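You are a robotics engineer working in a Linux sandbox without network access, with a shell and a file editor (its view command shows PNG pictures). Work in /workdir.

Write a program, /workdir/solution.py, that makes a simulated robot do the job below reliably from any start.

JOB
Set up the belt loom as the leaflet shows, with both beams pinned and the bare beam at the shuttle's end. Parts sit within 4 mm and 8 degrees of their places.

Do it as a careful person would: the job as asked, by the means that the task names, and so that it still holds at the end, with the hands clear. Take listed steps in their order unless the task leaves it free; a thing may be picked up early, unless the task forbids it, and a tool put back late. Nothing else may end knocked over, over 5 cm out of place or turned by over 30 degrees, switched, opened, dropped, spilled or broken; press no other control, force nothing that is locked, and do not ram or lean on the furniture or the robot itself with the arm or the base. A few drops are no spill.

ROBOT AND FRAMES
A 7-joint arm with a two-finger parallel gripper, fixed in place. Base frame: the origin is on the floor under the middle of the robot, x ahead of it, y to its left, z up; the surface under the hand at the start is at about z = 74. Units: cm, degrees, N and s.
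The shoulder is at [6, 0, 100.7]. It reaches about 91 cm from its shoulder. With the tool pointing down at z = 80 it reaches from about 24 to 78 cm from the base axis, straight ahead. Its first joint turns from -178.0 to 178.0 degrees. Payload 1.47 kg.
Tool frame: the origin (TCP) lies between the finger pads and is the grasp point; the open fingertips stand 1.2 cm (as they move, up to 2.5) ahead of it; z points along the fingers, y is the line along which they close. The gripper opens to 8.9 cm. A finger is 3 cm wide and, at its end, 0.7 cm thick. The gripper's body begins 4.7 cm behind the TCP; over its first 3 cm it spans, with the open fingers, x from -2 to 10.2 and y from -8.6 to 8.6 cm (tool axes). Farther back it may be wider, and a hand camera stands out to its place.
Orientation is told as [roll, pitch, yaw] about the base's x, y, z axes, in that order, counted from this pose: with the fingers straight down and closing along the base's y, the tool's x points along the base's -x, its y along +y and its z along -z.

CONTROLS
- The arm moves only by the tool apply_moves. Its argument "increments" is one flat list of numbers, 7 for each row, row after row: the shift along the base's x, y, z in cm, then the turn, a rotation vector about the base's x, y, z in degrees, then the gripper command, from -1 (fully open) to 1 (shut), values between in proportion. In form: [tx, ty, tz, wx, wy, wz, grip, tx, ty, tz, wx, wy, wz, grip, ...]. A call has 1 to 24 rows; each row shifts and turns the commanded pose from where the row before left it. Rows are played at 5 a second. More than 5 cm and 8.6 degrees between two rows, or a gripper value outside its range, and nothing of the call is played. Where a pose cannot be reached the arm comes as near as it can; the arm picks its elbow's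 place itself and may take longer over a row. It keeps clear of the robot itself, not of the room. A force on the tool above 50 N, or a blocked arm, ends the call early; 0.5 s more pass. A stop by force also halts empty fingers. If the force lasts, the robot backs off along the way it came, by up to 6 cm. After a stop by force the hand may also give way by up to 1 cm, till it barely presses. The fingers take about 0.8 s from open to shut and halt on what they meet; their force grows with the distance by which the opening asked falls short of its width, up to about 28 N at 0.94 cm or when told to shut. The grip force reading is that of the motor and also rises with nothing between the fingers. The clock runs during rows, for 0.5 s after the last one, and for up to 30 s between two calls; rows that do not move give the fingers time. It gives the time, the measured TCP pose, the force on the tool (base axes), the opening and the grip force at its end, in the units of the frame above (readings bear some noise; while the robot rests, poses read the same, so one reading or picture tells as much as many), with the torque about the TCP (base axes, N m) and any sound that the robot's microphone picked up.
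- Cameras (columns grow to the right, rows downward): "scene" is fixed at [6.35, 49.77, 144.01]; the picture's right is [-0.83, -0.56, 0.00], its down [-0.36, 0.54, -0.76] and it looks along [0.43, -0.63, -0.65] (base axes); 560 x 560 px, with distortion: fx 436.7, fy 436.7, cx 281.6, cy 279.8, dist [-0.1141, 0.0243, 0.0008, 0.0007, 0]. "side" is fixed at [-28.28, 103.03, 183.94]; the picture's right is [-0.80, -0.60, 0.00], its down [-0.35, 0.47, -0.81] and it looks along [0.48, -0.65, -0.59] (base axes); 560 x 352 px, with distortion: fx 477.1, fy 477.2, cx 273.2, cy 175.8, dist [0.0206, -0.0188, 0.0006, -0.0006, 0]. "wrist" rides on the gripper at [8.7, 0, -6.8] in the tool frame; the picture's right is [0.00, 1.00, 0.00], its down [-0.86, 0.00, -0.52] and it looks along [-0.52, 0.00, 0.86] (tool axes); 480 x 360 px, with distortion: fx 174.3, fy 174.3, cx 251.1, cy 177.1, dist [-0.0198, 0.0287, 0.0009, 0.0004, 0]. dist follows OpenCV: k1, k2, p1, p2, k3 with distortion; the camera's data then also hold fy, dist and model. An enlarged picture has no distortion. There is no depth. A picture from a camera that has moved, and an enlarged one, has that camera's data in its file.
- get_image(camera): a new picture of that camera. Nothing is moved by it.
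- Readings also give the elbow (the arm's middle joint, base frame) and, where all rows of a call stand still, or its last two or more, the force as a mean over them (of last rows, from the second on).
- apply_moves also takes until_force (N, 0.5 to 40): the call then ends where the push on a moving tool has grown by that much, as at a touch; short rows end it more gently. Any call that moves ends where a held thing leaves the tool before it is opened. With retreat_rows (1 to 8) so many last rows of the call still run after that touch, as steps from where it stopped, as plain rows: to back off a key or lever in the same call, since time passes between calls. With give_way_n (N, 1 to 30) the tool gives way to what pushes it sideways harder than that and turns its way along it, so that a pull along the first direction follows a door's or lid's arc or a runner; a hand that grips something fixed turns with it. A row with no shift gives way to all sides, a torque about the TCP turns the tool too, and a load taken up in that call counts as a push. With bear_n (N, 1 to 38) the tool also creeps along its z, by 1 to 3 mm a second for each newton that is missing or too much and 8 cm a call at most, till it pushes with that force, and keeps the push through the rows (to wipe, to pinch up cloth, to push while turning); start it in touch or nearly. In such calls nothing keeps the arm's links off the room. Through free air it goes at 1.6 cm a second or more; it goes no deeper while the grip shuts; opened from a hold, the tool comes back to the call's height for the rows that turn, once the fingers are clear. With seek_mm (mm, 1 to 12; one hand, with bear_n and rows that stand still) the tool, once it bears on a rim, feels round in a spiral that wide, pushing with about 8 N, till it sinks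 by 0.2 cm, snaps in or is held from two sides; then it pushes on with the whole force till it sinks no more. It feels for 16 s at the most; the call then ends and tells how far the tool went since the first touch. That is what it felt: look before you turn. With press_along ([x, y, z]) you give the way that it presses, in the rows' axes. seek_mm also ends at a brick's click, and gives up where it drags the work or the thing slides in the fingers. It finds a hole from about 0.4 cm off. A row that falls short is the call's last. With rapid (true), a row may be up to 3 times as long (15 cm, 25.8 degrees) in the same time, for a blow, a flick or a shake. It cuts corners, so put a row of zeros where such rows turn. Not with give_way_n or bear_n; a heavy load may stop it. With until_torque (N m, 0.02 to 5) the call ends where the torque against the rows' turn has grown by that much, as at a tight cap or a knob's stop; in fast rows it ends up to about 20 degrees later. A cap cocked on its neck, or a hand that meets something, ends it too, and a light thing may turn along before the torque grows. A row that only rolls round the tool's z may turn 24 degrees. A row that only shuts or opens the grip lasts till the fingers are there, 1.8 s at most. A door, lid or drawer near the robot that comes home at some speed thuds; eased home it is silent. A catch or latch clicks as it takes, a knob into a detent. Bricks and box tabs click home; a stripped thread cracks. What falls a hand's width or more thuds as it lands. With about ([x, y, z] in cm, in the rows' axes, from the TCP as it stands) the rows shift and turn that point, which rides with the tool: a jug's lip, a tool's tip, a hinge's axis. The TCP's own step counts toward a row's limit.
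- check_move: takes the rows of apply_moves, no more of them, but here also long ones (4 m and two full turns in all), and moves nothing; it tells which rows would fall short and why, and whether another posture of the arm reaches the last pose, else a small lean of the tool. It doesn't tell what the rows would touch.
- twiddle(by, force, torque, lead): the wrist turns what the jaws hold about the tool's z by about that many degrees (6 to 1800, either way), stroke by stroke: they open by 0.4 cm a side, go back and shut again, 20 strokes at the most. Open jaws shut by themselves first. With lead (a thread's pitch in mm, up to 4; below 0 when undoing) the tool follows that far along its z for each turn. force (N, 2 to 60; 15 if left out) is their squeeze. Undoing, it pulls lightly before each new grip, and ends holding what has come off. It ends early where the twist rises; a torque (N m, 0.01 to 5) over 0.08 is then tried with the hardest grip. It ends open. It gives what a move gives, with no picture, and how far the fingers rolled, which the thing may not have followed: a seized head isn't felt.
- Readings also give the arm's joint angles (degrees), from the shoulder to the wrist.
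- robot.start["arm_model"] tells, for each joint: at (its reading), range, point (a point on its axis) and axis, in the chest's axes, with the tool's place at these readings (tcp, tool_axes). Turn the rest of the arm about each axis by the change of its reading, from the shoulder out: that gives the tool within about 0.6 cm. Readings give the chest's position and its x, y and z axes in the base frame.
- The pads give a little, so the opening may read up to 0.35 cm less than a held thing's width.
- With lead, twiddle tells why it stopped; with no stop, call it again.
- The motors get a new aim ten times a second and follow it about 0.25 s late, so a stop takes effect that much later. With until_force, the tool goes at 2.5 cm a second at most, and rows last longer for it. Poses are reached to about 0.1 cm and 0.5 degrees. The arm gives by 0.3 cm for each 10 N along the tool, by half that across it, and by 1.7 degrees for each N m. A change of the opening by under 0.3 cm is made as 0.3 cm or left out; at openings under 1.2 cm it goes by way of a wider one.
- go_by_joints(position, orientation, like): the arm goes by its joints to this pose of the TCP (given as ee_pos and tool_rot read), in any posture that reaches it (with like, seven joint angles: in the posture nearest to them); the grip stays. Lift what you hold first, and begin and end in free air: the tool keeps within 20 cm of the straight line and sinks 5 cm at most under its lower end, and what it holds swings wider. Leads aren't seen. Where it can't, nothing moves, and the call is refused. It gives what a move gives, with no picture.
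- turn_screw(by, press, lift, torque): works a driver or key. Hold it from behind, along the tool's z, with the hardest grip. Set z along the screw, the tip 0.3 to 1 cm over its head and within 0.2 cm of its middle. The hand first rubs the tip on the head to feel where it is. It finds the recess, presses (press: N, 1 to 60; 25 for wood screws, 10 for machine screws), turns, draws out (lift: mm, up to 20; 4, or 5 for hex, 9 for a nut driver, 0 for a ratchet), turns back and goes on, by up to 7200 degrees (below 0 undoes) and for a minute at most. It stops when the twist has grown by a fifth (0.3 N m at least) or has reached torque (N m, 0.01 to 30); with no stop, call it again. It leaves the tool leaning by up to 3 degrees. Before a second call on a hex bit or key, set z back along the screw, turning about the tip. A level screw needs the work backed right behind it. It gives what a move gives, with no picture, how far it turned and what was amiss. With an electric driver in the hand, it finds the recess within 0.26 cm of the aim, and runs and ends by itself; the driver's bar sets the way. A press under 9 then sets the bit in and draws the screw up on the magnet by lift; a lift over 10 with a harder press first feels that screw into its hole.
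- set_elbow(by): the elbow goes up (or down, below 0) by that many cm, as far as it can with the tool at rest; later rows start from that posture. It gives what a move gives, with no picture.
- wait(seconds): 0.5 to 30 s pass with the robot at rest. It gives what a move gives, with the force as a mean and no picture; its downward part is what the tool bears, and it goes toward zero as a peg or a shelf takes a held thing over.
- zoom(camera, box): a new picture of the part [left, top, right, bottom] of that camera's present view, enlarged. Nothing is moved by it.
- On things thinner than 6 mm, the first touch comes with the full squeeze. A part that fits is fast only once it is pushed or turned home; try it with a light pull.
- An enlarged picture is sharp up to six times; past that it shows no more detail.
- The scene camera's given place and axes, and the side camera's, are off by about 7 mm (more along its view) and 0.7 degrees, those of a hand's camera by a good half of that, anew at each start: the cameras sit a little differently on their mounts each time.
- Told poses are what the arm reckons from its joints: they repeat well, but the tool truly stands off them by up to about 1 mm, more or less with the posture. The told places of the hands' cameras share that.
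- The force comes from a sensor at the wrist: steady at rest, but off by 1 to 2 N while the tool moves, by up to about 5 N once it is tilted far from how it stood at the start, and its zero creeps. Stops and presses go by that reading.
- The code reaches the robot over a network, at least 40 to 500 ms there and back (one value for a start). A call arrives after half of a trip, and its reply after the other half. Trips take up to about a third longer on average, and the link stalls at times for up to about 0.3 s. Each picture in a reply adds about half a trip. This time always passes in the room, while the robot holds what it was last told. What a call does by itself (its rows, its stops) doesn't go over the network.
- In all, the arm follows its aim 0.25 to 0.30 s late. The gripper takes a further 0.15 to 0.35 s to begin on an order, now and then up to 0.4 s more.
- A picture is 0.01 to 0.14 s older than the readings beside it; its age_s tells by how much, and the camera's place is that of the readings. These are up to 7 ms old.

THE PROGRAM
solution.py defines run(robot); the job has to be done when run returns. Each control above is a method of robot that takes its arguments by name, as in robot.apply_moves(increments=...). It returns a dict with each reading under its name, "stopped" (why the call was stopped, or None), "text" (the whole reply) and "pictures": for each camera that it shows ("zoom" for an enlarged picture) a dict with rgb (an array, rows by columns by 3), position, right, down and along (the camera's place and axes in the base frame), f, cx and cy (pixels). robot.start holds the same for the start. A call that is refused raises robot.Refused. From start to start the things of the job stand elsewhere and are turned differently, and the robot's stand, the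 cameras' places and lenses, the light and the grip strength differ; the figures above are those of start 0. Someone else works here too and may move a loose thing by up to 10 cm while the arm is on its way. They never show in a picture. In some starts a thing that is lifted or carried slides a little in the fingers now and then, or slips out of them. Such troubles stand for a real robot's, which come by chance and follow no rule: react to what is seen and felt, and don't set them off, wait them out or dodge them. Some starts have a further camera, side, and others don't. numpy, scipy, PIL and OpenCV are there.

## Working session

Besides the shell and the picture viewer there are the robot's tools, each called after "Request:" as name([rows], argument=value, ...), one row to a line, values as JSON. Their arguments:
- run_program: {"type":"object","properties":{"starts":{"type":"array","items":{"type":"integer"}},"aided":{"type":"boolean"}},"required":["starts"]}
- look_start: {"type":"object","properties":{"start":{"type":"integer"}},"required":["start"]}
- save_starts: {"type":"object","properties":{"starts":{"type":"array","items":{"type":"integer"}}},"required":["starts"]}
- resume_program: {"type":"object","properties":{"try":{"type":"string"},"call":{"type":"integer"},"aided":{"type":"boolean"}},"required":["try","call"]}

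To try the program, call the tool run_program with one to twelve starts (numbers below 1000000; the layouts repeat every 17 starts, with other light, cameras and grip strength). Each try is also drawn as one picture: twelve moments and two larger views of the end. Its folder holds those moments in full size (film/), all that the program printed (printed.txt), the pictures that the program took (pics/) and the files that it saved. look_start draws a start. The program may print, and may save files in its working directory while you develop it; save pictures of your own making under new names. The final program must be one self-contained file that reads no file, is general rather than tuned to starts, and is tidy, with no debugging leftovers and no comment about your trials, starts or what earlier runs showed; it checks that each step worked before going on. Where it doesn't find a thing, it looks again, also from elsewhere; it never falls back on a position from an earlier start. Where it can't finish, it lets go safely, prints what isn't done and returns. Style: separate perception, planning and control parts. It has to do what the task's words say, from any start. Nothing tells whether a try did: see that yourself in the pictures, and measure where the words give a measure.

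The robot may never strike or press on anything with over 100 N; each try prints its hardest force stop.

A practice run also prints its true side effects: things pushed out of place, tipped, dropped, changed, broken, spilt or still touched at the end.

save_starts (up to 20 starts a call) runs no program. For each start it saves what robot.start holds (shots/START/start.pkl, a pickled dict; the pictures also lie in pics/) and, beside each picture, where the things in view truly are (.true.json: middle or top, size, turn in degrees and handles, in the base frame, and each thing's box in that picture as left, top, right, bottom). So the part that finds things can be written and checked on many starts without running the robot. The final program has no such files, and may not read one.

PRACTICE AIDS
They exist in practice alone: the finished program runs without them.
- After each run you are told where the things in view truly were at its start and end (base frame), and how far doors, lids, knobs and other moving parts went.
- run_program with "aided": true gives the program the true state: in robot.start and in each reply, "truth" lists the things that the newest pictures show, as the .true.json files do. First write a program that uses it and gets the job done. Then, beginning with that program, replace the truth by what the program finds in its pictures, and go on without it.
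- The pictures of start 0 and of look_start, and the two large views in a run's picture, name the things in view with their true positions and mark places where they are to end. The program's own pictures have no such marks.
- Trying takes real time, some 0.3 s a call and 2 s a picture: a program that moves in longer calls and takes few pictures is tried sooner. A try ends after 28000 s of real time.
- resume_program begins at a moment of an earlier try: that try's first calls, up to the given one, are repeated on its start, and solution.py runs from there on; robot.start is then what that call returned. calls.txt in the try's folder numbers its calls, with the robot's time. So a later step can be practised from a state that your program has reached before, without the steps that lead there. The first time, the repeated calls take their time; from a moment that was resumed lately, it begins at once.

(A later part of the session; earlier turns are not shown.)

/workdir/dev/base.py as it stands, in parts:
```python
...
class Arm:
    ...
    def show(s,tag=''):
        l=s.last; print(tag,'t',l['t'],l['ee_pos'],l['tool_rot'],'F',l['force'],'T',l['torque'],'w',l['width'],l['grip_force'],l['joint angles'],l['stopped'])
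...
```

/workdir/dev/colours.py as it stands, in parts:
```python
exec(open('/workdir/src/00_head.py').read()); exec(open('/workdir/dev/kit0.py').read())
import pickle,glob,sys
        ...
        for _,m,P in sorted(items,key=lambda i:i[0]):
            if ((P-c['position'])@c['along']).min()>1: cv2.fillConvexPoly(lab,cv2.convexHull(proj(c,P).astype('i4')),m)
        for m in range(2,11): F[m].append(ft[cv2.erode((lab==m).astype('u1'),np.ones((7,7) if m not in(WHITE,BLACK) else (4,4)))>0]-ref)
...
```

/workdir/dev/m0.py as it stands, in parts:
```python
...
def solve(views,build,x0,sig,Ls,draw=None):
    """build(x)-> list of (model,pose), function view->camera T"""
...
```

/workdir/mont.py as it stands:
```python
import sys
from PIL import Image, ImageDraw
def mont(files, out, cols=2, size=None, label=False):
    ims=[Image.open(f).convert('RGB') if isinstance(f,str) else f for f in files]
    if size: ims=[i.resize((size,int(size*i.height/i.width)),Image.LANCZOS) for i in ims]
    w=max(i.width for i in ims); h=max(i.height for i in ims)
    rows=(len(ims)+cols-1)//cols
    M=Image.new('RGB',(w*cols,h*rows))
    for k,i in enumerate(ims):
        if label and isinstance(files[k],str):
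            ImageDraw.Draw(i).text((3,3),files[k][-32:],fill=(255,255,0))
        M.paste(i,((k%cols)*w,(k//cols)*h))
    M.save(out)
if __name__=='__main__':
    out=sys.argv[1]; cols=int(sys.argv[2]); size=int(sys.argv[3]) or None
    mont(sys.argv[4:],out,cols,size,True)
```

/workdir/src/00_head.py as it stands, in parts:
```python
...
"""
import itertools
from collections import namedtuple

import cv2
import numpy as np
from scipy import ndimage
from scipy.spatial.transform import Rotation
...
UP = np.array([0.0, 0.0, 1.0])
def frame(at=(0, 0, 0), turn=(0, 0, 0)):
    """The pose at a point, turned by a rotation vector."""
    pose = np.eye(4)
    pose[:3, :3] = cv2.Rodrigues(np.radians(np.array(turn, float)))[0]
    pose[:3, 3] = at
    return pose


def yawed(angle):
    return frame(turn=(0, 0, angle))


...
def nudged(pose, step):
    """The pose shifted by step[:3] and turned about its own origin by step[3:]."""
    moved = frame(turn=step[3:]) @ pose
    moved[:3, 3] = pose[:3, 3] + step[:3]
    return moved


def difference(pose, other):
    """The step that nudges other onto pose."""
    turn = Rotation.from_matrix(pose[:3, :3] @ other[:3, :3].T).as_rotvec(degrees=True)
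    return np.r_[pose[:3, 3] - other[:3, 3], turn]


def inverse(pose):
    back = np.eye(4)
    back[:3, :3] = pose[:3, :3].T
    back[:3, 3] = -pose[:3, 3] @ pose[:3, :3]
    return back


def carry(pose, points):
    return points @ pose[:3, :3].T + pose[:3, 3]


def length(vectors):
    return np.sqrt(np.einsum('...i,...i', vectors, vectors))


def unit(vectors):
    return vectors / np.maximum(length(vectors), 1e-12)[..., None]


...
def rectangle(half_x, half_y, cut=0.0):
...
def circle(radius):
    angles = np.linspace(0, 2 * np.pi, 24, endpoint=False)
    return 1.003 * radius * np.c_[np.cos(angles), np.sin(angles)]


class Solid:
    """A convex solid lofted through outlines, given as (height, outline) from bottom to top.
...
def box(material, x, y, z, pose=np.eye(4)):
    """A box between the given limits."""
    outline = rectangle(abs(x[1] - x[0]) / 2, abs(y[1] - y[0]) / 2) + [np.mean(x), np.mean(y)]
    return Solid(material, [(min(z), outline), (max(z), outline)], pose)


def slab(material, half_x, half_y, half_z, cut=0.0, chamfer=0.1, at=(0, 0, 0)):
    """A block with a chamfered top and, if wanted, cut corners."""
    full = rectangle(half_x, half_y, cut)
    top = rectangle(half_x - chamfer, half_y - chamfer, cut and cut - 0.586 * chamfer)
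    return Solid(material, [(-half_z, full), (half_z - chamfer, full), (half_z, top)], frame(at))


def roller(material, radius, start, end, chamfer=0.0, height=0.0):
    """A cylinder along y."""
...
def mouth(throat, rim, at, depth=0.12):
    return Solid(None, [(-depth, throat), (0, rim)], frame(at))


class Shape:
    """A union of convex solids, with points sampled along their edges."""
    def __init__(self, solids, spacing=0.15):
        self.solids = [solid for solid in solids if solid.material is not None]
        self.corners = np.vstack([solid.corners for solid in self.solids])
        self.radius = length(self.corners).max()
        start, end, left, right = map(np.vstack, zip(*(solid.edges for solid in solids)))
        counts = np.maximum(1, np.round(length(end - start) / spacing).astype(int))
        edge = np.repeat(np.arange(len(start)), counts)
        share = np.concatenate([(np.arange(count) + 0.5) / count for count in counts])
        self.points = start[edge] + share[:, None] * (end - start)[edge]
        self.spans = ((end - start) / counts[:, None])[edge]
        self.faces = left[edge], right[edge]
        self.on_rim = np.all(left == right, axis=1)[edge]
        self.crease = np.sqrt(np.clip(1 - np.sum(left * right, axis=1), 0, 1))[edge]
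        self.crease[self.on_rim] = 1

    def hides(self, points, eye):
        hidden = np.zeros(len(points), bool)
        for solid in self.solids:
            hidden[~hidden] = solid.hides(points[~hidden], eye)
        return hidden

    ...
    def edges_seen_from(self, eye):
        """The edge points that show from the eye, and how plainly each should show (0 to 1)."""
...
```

```bash
cd /workdir && python3 - <<'E'
import re
s=open('src/00_head.py').read()
s=s.replace('''        self.radius = length(self.corners).max()
''','''        self.radius = length(self.corners).max()
        self.materials = {solid.material for solid in self.solids}
''')
s=s.replace('''import itertools
from collections import namedtuple
''','''import itertools
from collections import namedtuple
from functools import cached_property, lru_cache
''')
s=s.replace('''    def hides(self, points, eye):
        hidden = np.zeros(len(points), bool)
''','''    @cached_property
    def skin(self):
        """Points spread over the surface, and the material at each."""
        skins = [solid.skin(0.4) for solid in self.solids]
        materials = [solid.material for solid in self.solids]
        return np.vstack(skins), np.repeat(materials, [len(skin) for skin in skins])

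    def hides(self, points, eye):
        hidden = np.zeros(len(points), bool)
''')
open('src/00_head.py','w').write(s)
E
cat > src/10_kit.py <<'E'

# ======================================================================================
# The kit: what the things look like, how they rest, how they are held and where they go
# ======================================================================================

TABLE_TOP = 74.0
OAK, WALNUT, GREY, WHITE, RED, GREEN, BRASS, PATTERNED = range(8)


def post_shape(height):
    top = height / 2
    prong = [(top - 2.2, rectangle(0.29, 1.1)), (top - 0.3, rectangle(0.29, 1.1)),
             (top, rectangle(0.15, 1.1))]
    return Shape([box(OAK, (-1.24, 1.24), (-1.1, 1.1), (1.6 - top, top - 2.2)),
                  box(OAK, (-0.8, 0.8), (-0.8, 0.8), (-top, 1.6 - top)),
                  *(Solid(OAK, prong, frame((x, 0, 0))) for x in (-0.95, 0.95))])


def beam_shape(drum):
    solids = list(drum)
    for side in (-1, 1):
        solids += [roller(OAK, 0.6, side * 3.4, side * 6.2),
                   slab(OAK, 1.2, 1.4, 1.2, at=(0, side * 7.6, 0)),
                   mouth(circle(0.45), circle(0.6), (0, side * 7.8, 1.2), 0.15)]
    return Shape(solids)


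def warp_drum():
    return [roller(RED, 1.12, -0.9, 0.9),
            *(roller(material, 1.12, side * start, side * end) for side in (-1, 1)
              for material, start, end in ((PATTERNED, 0.9, 2.15), (RED, 2.15, 3.4)))]


def rod_shape():
    return Shape([roller(WHITE, 0.72, -3.2, 3.2),
                  *(roller(OAK, 0.4, side * 3.2, side * 6.2) for side in (-1, 1)),
                  *(roller(OAK, 0.72, side * 6.2, side * 7.3, 0.15) for side in (-1, 1))])


def pin_shape():
    shaft = [(-4.3, circle(0.2)), (-3.9, circle(0.4)), (2.5, circle(0.4))]
    head = [(2.5, circle(0.8)), (3.9, circle(0.8)), (4.3, circle(0.6))]
    return Shape([Solid(BRASS, shaft), Solid(BRASS, head)])


def shuttle_shape():
    return Shape([slab(OAK, 1.4, 5.0, 0.9, 0.6, 0.2, (0, 0, -0.26)),
                  roller(GREEN, 0.8, -2.8, 2.8, height=0.37)])


def sockets(xs, ys):
    return [mouth(rectangle(0.835, 0.835), rectangle(0.952, 0.952), (x, y, 1.3))
            for x in xs for y in ys]


def base_shape():
    return Shape([slab(WALNUT, 16.5, 9.5, 1.3, 0.5),
                  *sockets((-13.5, -2.5, 13.5), (-4.8, 4.8)),
                  *(mouth(circle(0.49), circle(0.612), (x, -7.8, 1.3)) for x in (-13.5, 13.5)),
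                  mouth(rectangle(1.49, 5.09, 0.65), rectangle(1.615, 5.22, 0.73), (5.5, 0, 1.3))])


def leaflet_shape():
    return Shape([box(WHITE, (-21, 21), (-14.85, 14.85), (-0.03, 0.03), frame(turn=(63, 0, 0)))], 0.5)


class Kind:
    """A sort of thing.

    rests: the turns by which it may lie, and lifts: the heights over the table that it may lie at.
    symmetry: the smallest turn about its own z that leaves it looking the same.
    """

    def __init__(self, name, shape, count=1, rests=((0, 0, 0),), lifts=(0,), symmetry=180):
        self.name, self.shape, self.count = name, shape, count
        self.rests = [frame(turn=turn) for turn in rests]
        self.lifts = lifts
        self.twins = np.array([yawed(angle) for angle in range(0, 360, symmetry)])

    def resting(self, turn, lift=0.0):
        """The height of its middle where it rests, turned like that."""
        return TABLE_TOP + lift - (self.shape.corners @ turn[2, :3]).min()

    def twin_nearest(self, pose, other):
        """Of the poses that look like this one, the one that is turned most like the other."""
        twins = pose @ self.twins
        return twins[np.argmax(np.sum(twins[:, :3, :3] * other[:3, :3], axis=(1, 2)))]

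    def mismatch(self, pose, other):
        """The distance and the angle between two poses of it."""
        step = difference(self.twin_nearest(pose, other), other)
        return length(step[:3]), length(step[3:])


ANY_LIFT = (0, 1.0, 2.0, 2.6, 3.6)
POST_RESTS = ((0, 0, 0), (90, 0, 0), (0, 90, 0))
LEAFLET = Kind('leaflet', leaflet_shape(), symmetry=360)
BASE = Kind('loom base', base_shape(), symmetry=360)
POST_RACK = Kind('post rack', Shape([slab(GREY, 8.5, 5.5, 1.3, 0.2), *sockets((-6, 0, 6), (-3, 3))]))
PIN_RACK = Kind('pin rack', Shape([slab(GREY, 4.25, 8.5, 1.8, 0.2)]))
RED_BEAM = Kind('red warp beam', beam_shape(warp_drum()), 1, ((0, 0, 0), (0, 90, 0)), ANY_LIFT)
BARE_BEAM = Kind('bare beam', beam_shape([roller(OAK, 1.04, -3.4, 3.4, 0.15)]), 1,
                 ((0, 0, 0), (0, 90, 0)), ANY_LIFT)
SHUTTLE = Kind('shuttle', shuttle_shape(), 1, ((0, 0, 0), (0, 90, 0), (0, 156, 0)), ANY_LIFT)
ROD = Kind('heddle rod', rod_shape(), 1, lifts=(0, 2.6, 3.2))
TALL_POST = Kind('tall post', post_shape(11.6), 2, POST_RESTS, ANY_LIFT)
SHORT_POST = Kind('short post', post_shape(7.6), 4, POST_RESTS, ANY_LIFT)
PIN = Kind('pin', pin_shape(), 2, ((0, 0, 0), (86.5, 0, 0)), (0, 0.6, 1.4, 2.6, 3.6), 5)
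KINDS = (BASE, LEAFLET, POST_RACK, PIN_RACK, RED_BEAM, BARE_BEAM, SHUTTLE, ROD,
         TALL_POST, SHORT_POST, PIN)

E
cat > src/20_perception.py <<'E'

# ======================================================================================
# Perception
# ======================================================================================

# Limits of warmth (red over blue), tint (magenta over green) and brightness, all as natural
# logarithms and counted from the table's paint as the same camera sees it.
COLOURS = {OAK: ((0.75, 0.08, -2.2), (1.7, 0.46, 1.0)),
           WALNUT: ((0.74, 0.47, -2.2), (1.4, 0.85, 0.5)),
           GREY: ((0.45, 0.33, -1.8), (0.76, 0.58, 0.25)),
           WHITE: ((0.3, 0.25, -0.4), (0.72, 0.55, 2.0)),
           RED: ((1.0, 1.05, -3.0), (3.0, 3.0, 0.5)),
           GREEN: ((-0.3, -1.3, -2.0), (0.6, -0.25, 0.3)),
           BRASS: ((0.8, -1.2, -1.8), (2.8, 0.2, 2.0))}


class Body:
    """A thing of a known kind at an estimated pose."""

    def __init__(self, kind, pose):
        self.kind, self.shape, self.pose = kind, kind.shape, pose

    @property
    def centre(self):
        return self.pose[:3, 3]

    def hides(self, points, eye):
        hidden = length(np.cross(unit(points - eye), self.centre - eye)) < self.shape.radius
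        if hidden.any():
            back = inverse(self.pose)
            hidden[hidden] = self.shape.hides(carry(back, points[hidden]), carry(back, eye))
        return hidden

    def gap(self, points):
        return self.shape.gap(carry(inverse(self.pose), points))


def shades(rgb):
    """Warmth, tint and brightness at each pixel."""
    red, green, blue = cv2.split(np.log(cv2.GaussianBlur(np.float32(rgb), (0, 0), 1) + 4))
    return np.dstack([red - blue, red + blue - 2 * green, green])


def told_pose(picture):
    pose = frame(picture['position'])
    axes = np.column_stack([picture[name] for name in ('right', 'down', 'along')])
    pose[:3, :3] = Rotation.from_matrix(axes).as_matrix()
    return pose


class Camera:
    """A camera's lens, its colour cast, and (as pose) how it sits off its told place."""

    def __init__(self, name, picture):
        self.name = name
        self.size = np.array(picture['rgb'].shape[1::-1])
        self.lens = np.array([[picture['f'], 0, picture['cx']],
                              [0, picture.get('fy', picture['f']), picture['cy']], [0, 0, 1]])
        self.distortion = np.array(picture.get('dist', np.zeros(5)), float)
        self.pose = np.eye(4)
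        self.paint = np.zeros(3)

    def balance(self, views):
        """Take the table's blue-green paint as the reference for all colours."""
        pixels = np.vstack([shades(view.rgb)[::4, ::4].reshape(-1, 3) for view in views])
        warmth, tint, brightness = pixels.T
        painted = (warmth + tint < -0.4) & (abs(warmth - tint) < 0.5) & (brightness > 3.6)
        if painted.any():
            self.paint = np.median(pixels[painted], axis=0)


class View:
    """A picture without distortion, with the told pose of its camera."""

    def __init__(self, camera, picture):
        self.camera, self.rgb = camera, picture['rgb']
        self.focal, self.middle = picture['f'], np.array([picture['cx'], picture['cy']])
        self.size = np.array(self.rgb.shape[1::-1])
        self.pose = told_pose(picture)
        self.blurs = {}

    @property
    def true_pose(self):
        return self.pose @ self.camera.pose

    @cached_property
    def materials(self):
        """At each pixel one bit for each material that it could show."""
        relative = shades(self.rgb) - np.float32(self.camera.paint)
        bits = np.full(self.rgb.shape[:2], 1 << PATTERNED, np.uint8)
        for material, limits in COLOURS.items():
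            bits |= cv2.inRange(relative, *limits) & (1 << material)
        return bits

    def blurred(self, scale):
        if scale not in self.blurs:
            self.blurs[scale] = cv2.GaussianBlur(np.float32(self.rgb), (0, 0), 0.7 * scale)
        return self.blurs[scale]

    def project(self, points):
        """The pixels of the points, and their depths."""
        local = carry(inverse(self.true_pose), points)
        depths = np.maximum(local[:, 2], 1e-3)
        return self.focal * local[:, :2] / depths[:, None] + self.middle, depths

    def showing(self, points, screens, limit):
        """The indices of the points that are in the picture and behind none of the screens.

        They are thinned out to about the limit; the second result says by what factor.
        """
        pixels, _ = self.project(points)
        shown = np.flatnonzero(np.all((pixels > 3) & (pixels < self.size - 4), axis=1))
        stride = 1 + len(shown) // limit
        shown = shown[::stride]
        for screen in screens:
            shown = shown[~screen.hides(points[shown], self.true_pose[:3, 3])]
        return shown, stride


def leverage(pull, points, pivot):
    """How a small shift and turn about the pivot moves the points along the pulls."""
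    return np.hstack([pull, np.radians(np.cross(points - pivot, pull))])


class Trace:
    """A body's edges laid over a view, with the contrast found on a line across each."""

    STEPS = 20

    def __init__(self, body, view, screens, reach):
        self.body, self.view = body, view
        shape, camera = body.shape, view.true_pose
        seen, plainness = shape.edges_seen_from(carry(inverse(body.pose), camera[:3, 3]))
        points = carry(body.pose, shape.points[seen])
        shown, stride = view.showing(points, [other for other in screens if other is not body], 700)
        self.count = len(shown)
        if not self.count:
            return
        points = points[shown]
        self.pixels, depths = view.project(points)
        along = view.project(points + shape.spans[seen[shown]] @ body.pose[:3, :3].T)[0] - self.pixels
        self.weights = plainness[shown] * length(along) * stride
        self.across = unit(along)[:, ::-1] * [1, -1]
        outward = np.sum(self.across * (self.pixels - view.middle), axis=1)
        pull = np.c_[view.focal * self.across, -outward] / depths[:, None] @ camera[:3, :3].T
        on_view = -leverage(pull, points, camera[:3, 3])
        self.slopes = {body: leverage(pull, points, body.centre), view: on_view,
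                       view.camera: on_view @ np.kron(np.eye(2), view.pose[:3, :3])}
        self.reach = max(2.0, reach * view.focal / np.median(depths))
        self.scale = int(np.ceil(2 * self.reach / self.STEPS))
        self.contrast = self.measure()

    def measure(self):
        """The change of colour at each step across, where the body's own colour is near."""
        offsets = np.arange(-self.STEPS - 2, self.STEPS + 3) * self.scale / 2
        lines = np.float32(self.pixels[:, None] + offsets[:, None] * self.across[:, None])
        beside = np.float32(self.across[:, None, ::-1] * [1.5, -1.5] * self.scale)
        colours = sum(cv2.remap(self.view.blurred(self.scale), lines + shift, None, cv2.INTER_LINEAR,
                                borderMode=cv2.BORDER_REPLICATE) for shift in (-beside, 0, beside))
        palette = sum(1 << material for material in self.body.shape.materials - {PATTERNED})
        own = cv2.remap(self.view.materials, lines, None, cv2.INTER_NEAREST) & palette
        near = cv2.dilate(own, np.ones((1, 17), np.uint8))[:, 2:-2] > 0
        return near * length(colours[:, 4:] - colours[:, :-4]) / 6

    def merit(self, shifts):
        """How much edge lies under the points for each column of shifts (pixels)."""
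        strength = np.pad(self.contrast / (self.contrast + 8), ((0, 0), (1, 1)))
        steps = np.clip(2 * shifts / self.scale + self.STEPS + 1.5, 0, 2 * self.STEPS + 2)
        return self.weights @ np.take_along_axis(strength, steps.astype(int), axis=1)

    def nearest_edges(self):
        """How far across from each point the likeliest edge lies (pixels), and how clear it is."""
        before, here, after = self.contrast[:, :-2], self.contrast[:, 1:-1], self.contrast[:, 2:]
        offsets = np.arange(1 - self.STEPS, self.STEPS) * self.scale / 2
        peaks = (here > before) & (here >= after) & (here > 2) & (abs(offsets) < 1.5 * self.reach)
        best = np.argmax(peaks * np.sqrt(here) * np.exp(-2 * (offsets / self.reach) ** 2), axis=1)
        found, before, here, after = (values[np.arange(self.count), best]
                                      for values in (peaks, before, here, after))
        fraction = (before - after) / np.minimum(before - 2 * here + after, -1e-6) / 2
        return found * (offsets[best] + fraction * self.scale / 2), found * np.minimum(here / 8, 1)


class Fit:
    """Fits poses to the edges in some views.

    spreads tells, for each body, view or camera whose pose is to be fitted, how far off it may be:
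    three shifts and three turns, or a matrix whose columns are the ways in which it may be off.
    screens are the bodies that may hide something.
    """

    def __init__(self, views, spreads, screens=()):
        self.views, self.screens = views, screens
        self.free = list(spreads)
        self.bodies = [thing for thing in self.free if isinstance(thing, Body)]
        self.priors = [thing.pose for thing in self.free]
        self.spread = block_diag(*(np.diag(s) if np.ndim(s) == 1 else s for s in spreads.values()))
        self.stiffness = np.linalg.inv(self.spread @ self.spread.T)

    def traces(self, reach):
        traces = (Trace(body, view, self.screens, reach) for view in self.views for body in self.bodies)
        return [trace for trace in traces if trace.count]

    def slopes(self, trace):
        return np.hstack([trace.slopes.get(thing, np.zeros((trace.count, 6))) for thing in self.free])

    def move(self, step):
        for thing, part in zip(self.free, step.reshape(-1, 6)):
            thing.pose = nudged(thing.pose, part)

    def search(self, reach):
        """Try many poses within the spreads and move to the one that lies on the most edge."""
        traces = [(trace, np.float32(self.slopes(trace) @ self.spread)) for trace in self.traces(reach)]
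        random = np.random.default_rng(0)
        best = np.zeros((len(self.spread), 1))
        for width, count in ((1.0, 400), (0.3, 150)):
            tries = np.float32(np.hstack([best, best + width * random.normal(size=(len(best), count))]))
            best = tries[:, [np.argmax(sum(trace.merit(slopes @ tries) for trace, slopes in traces))]]
        self.move(self.spread @ best)
        return self

    def refine(self, *reaches):
        """Draw the outlines onto the nearest edges, looking as far as each reach (cm) in turn."""
        for reach in reaches:
            traces = self.traces(reach)
            if not traces:
                break
            slopes = np.vstack([self.slopes(trace) for trace in traces])
            offsets, clearness = np.hstack([trace.nearest_edges() for trace in traces])
            tolerance = np.concatenate([np.full(trace.count, trace.reach / 2) for trace in traces])
            weights = 0.3 * clearness * np.concatenate([trace.weights for trace in traces]) / tolerance
            drift = np.concatenate([difference(thing.pose, prior)
                                    for thing, prior in zip(self.free, self.priors)])
            step = np.zeros(len(drift))
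            for _ in range(5):
                trust = weights / (1 + ((slopes @ step - offsets) / tolerance) ** 2) ** 2
                step = np.linalg.solve(slopes.T @ (trust[:, None] * slopes) + self.stiffness,
                                       slopes.T @ (trust * offsets) - self.stiffness @ drift)
            self.move(step)
        return self


def edge_support(body, views, screens):
    """The share of the body's edges that the views show where they should be."""
    found, expected = 0.0, 20.0
    for view in views:
        trace = Trace(body, view, screens, 0.04)
        if trace.count:
            offsets, clearness = trace.nearest_edges()
            found += trace.weights @ (np.sqrt(clearness) * np.exp(-2 * (offsets / trace.reach) ** 2))
            expected += trace.weights.sum()
    return found / expected


def colour_support(body, views, screens):
    """The share of the body's surface that the views show in the right colour."""
    points, materials = body.shape.skin
    points = carry(body.pose, points)
    found, expected = 0, 5
    for view in views:
        shown, stride = view.showing(points, {body, *screens}, 500)
        columns, rows = np.round(view.project(points[shown])[0]).astype(int).T
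        found += stride * np.sum(view.materials[rows, columns] >> materials[shown] & 1)
        expected += stride * len(shown)
    return found / expected


def support(body, views, screens):
    return edge_support(body, views, screens) * colour_support(body, views, screens)


@lru_cache(maxsize=None)
def probes(shape):
    """Points just inside and just outside of a shape: (points, nearest materials, weights)."""
    random = np.random.default_rng(0)
    points = random.uniform(shape.corners.min(axis=0) - 1.5, shape.corners.max(axis=0) + 1.5, (9000, 3))
    gaps = np.array([solid.gap(points) for solid in shape.solids])
    materials = np.array([solid.material for solid in shape.solids])[gaps.argmin(axis=0)]
    gaps = np.where(materials == PATTERNED, np.inf, gaps.min(axis=0))
    inner = np.flatnonzero(gaps < 0.05)[:200]
    outer = np.flatnonzero((gaps > 0.6) & (gaps < 1.5))[:200]
    weights = np.r_[np.full(len(inner), 1 / len(inner)), np.full(len(outer), -1 / len(outer))]
    return points[np.r_[inner, outer]], materials[np.r_[inner, outer]], weights


class Volume:
    """For each cell of the space over the table, how well the views agree on each material there."""

    CELL = 0.5
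    CORNER = np.array([5.0, -80.0, TABLE_TOP - 0.25])
    CELLS = np.array([200, 320, 36])

    def __init__(self, views):
        counts = np.zeros((PATTERNED + 1, *self.CELLS[::-1]), np.uint8)
        for view in views:
            lens = np.array([[view.focal, 0, view.middle[0]], [0, view.focal, view.middle[1]], [0, 0, 1]])
            matrix = lens @ (inverse(view.true_pose) @ frame(self.CORNER))[:3] * [*[self.CELL] * 3, 1]
            bits = np.array([cv2.warpPerspective(
                view.materials, np.c_[matrix[:, :2], matrix[:, 2:] @ [level, 1]], self.CELLS[:2],
                flags=cv2.INTER_NEAREST | cv2.WARP_INVERSE_MAP) for level in range(self.CELLS[2])])
            for material, count in enumerate(counts):
                count += bits >> material & 1
        looks = np.maximum(counts[PATTERNED], 3).astype(np.float32)
        self.shares = np.array([np.uint8(100 * (count / looks) ** 2) for count in counts[:PATTERNED]])
        self.shares[:, [0, -1]] = self.shares[:, :, [0, -1]] = self.shares[..., [0, -1]] = 0

    def cells(self, points):
        cells = np.round((points - self.CORNER) / self.CELL).astype(int)
        return np.clip(cells, 0, self.CELLS - 1)

    def explain(self, body):
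        """Take away what the body accounts for."""
        corners = carry(body.pose, body.shape.corners)
        low, high = self.cells(corners.min(axis=0) - 0.5), self.cells(corners.max(axis=0) + 0.5)
        cells = low + np.indices(high - low + 1).reshape(3, -1).T
        x, y, z = cells[body.gap(self.CORNER + self.CELL * cells) < 0.25].T
        self.shares[:, z, y, x] = 0

    def match(self, centres, turn, points, materials, weights):
        x, y, z = self.cells(centres[:, None] + points @ turn[:3, :3].T).transpose(2, 0, 1)
        return self.shares[materials, z, y, x] @ weights / 100

    def guesses(self, kind, turns, lifts):
        """Scores and poses at which a thing of this kind would explain the views, best first."""
        points, materials, weights = probes(kind.shape)
        central = np.argsort(length(points) + 100 * (weights < 0))[:30]
        core = self.shares[np.unique(materials[central])].max(axis=0)
        stride = 1 if kind.shape.radius < 9.5 else 2
        found = []
        for turn in turns:
            centres = []
            for height in (kind.resting(turn, lift) for lift in lifts):
                y, x = np.nonzero(core[self.cells(height * UP)[2], ::stride, ::stride] > 25)
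                centres.append(np.c_[np.c_[x, y] * stride * self.CELL + self.CORNER[:2],
                                     np.full(len(x), height)])
            centres = np.vstack(centres)
            rough = self.match(centres, turn, points[::10], materials[::10], weights[::10])
            centres = centres[np.argsort(-rough)[:80]]
            scores = self.match(centres, turn, points, materials, weights)
            while len(scores) and scores.max() > 0.08:
                centre = centres[scores.argmax()]
                found.append((scores.max(), frame(centre) @ turn))
                scores[length(centres - centre) < 2.5] = 0
        return sorted(found, key=lambda guess: -guess[0])


RESTING = (0.3, 0.3, 0.1, 0.7, 0.7, 7.0)


def find(kind, volume, views, known):
    """The body of this kind that the views bear out best, and its support."""
    turns = [yawed(yaw) @ rest for rest in kind.rests for yaw in range(0, 360, 6)]
    guesses = volume.guesses(kind, turns, kind.lifts)
    tried, best = [], (0.0, None)
    for score, pose in guesses:
        if len(tried) == 8 or score < 0.6 * guesses[0][0]:
            break
        if any(np.all(np.less(kind.mismatch(pose, other), (0.5 * kind.shape.radius, 25))) for other in tried):
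            continue
        tried.append(pose)
        body = Body(kind, pose)
        Fit(views, {body: RESTING}, known).search(1.2).refine(0.5, 0.25, 0.1)
        rating = support(body, views, known)
        note('guess', kind.name, score, pose, body.pose, edge_support(body, views, known), colour_support(body, views, known))  # DEV
        if rating > best[0]:
            best = rating, body
    return best

E
sed -i 's/^from scipy import ndimage/from scipy import ndimage\nfrom scipy.linalg import block_diag/' src/00_head.py
cat > dev/load.py <<'E'
import glob,pickle,time,sys,os
os.environ.setdefault('OPENBLAS_NUM_THREADS','1'); os.environ.setdefault('OMP_NUM_THREADS','1')
sys.path.insert(0,'/workdir')
for _f in sorted(glob.glob('/workdir/src/*.py')): exec(compile(open(_f).read(),_f,'exec'))
cv2.setNumThreads(1)
from mont import mont
from PIL import Image
def fmt(a):
    if isinstance(a,np.ndarray) and a.shape==(4,4): return '[%.2f %.2f %.2f|%.1f %.1f %.1f]'%(*a[:3,3],*Rotation.from_matrix(a[:3,:3]).as_euler('xyz',degrees=True))
    if isinstance(a,(float,np.floating)): return '%.2f'%a
    if isinstance(a,(np.ndarray,tuple,list)): return '('+' '.join(fmt(x) for x in a)+')'
    return str(a)
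VERB=set(os.environ.get('V','').split(','))
import warnings; warnings.filterwarnings('ignore',message='Gimbal')
def note(tag,*a):
    if tag in VERB or tag=='!': print(tag,*map(fmt,a))
BYNAME={k.name:k for k in KINDS}
def overlay(view,bodies,screens=None,z=2):
    im=cv2.resize(view.rgb,None,fx=z,fy=z,interpolation=cv2.INTER_CUBIC)
    for b in bodies:
        t=Trace(b,view,bodies if screens is None else screens,.04)
        if t.count:
            o,c=t.nearest_edges()
            for p,oo,cc in zip(t.pixels,o,c): cv2.circle(im,tuple(int(round(a)) for a in (p+.5)*z-.5),1 if z>1 else 0,(0,255,0) if cc>0 and abs(oo)<t.reach/2 else (255,0,255),-1)
    return Image.fromarray(im)
def matpic(view):
    im=view.rgb//3
    for m,c in {WALNUT:(255,60,160),GREY:(130,130,200),WHITE:(255,255,255),OAK:(255,160,0),RED:(255,0,0),GREEN:(0,255,0),BRASS:(255,255,0)}.items(): im[(view.materials>>m&1)>0]=c
    return Image.fromarray(im)
E
cat > dev/t1.py <<'E'
exec(open('/workdir/dev/load.py').read())
for n in sys.argv[1:]:
    d=pickle.load(open(f'/workdir/runs/006_start{n}/d3.pkl','rb')); st=pickle.load(open(f'/workdir/runs/006_start{n}/start.pkl','rb'))
    th=list({(t['name'],tuple(t['centre'])):t for s in d for t in s['truth']}.values())
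    cam=Camera('wrist',st['pictures']['wrist']); views=[View(cam,s['pic']) for s in d if s['cam']=='wrist']; cam.balance(views)
    t0=time.time(); vol=Volume(views); t1=time.time()
    r,base=find(BASE,vol,views,[])
    Fit(views,{base:(1,1,.02,.02,.02,3),cam:(.3,.3,.3,.3,.3,.3)}).refine(1.5,1,.7,.5,.3,.2,.1)
    note('!',n,'cam',cam.pose,'base',base.pose,t1-t0,time.time()-t1)
    vol=Volume(views); known=[]; out=[]
    for k in KINDS:
        for i in range(k.count+int(os.environ.get('X',0))):
            t1=time.time(); r,b=find(k,vol,views,known)
            if i>=k.count: out.append('(%.2f)'%r); continue
            if b is None: out.append(k.name+' NONE'); continue
            known.append(b); vol.explain(b)
            ts=[t for t in th if t['name']==k.name]; e=''
            if ts:
                t=min(ts,key=lambda t:length(b.centre-t['centre'])); m=k.mismatch(b.pose,frame(t['centre'],(0,0,t['yaw'])))
                e=' ERR %.2f %.1f t%d'%(*m,t['tilt']) if m[0]>.25 or m[1]>3 else ''
            out.append('%s %.2f%s'%(k.name[:5] if i==0 else '',r,e))
    print(' '.join(out),'%.0fs'%(time.time()-t0))
    if os.environ.get('P'): mont([overlay(views[i],known,z=2) for i in eval(os.environ['P'])]+[matpic(views[i]).resize((960,716)) for i in eval(os.environ['P'])],'/tmp/a.png',2,0)
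E
X=1 P=0,2 python3 dev/t1.py 26
```

```text
! 26 cam [-0.23 -0.26 0.75|-0.5 0.3 0.1] base [45.49 -10.56 75.26|0.6 -0.9 159.5] 0.37 2.16
loom  0.64 (0.01) leafl 0.22 ERR 8.64 155.5 t0 (0.22) post  0.41 (0.17) pin r 0.40 (0.02) red w 0.52 (0.18) bare  0.57 (0.18) shutt 0.39 (0.31) heddl 0.21 ERR 46.78 46.2 t0 (0.23) tall  0.52 ERR 1.87 0.9 t0  0.41 ERR 1.38 4.3 t0 (0.19) short 0.55 ERR 0.12 90.0 t90  0.47  0.37  0.28 ERR 0.68 0.3 t0 (0.23) pin 0.47  0.39 (0.29) 131s
```

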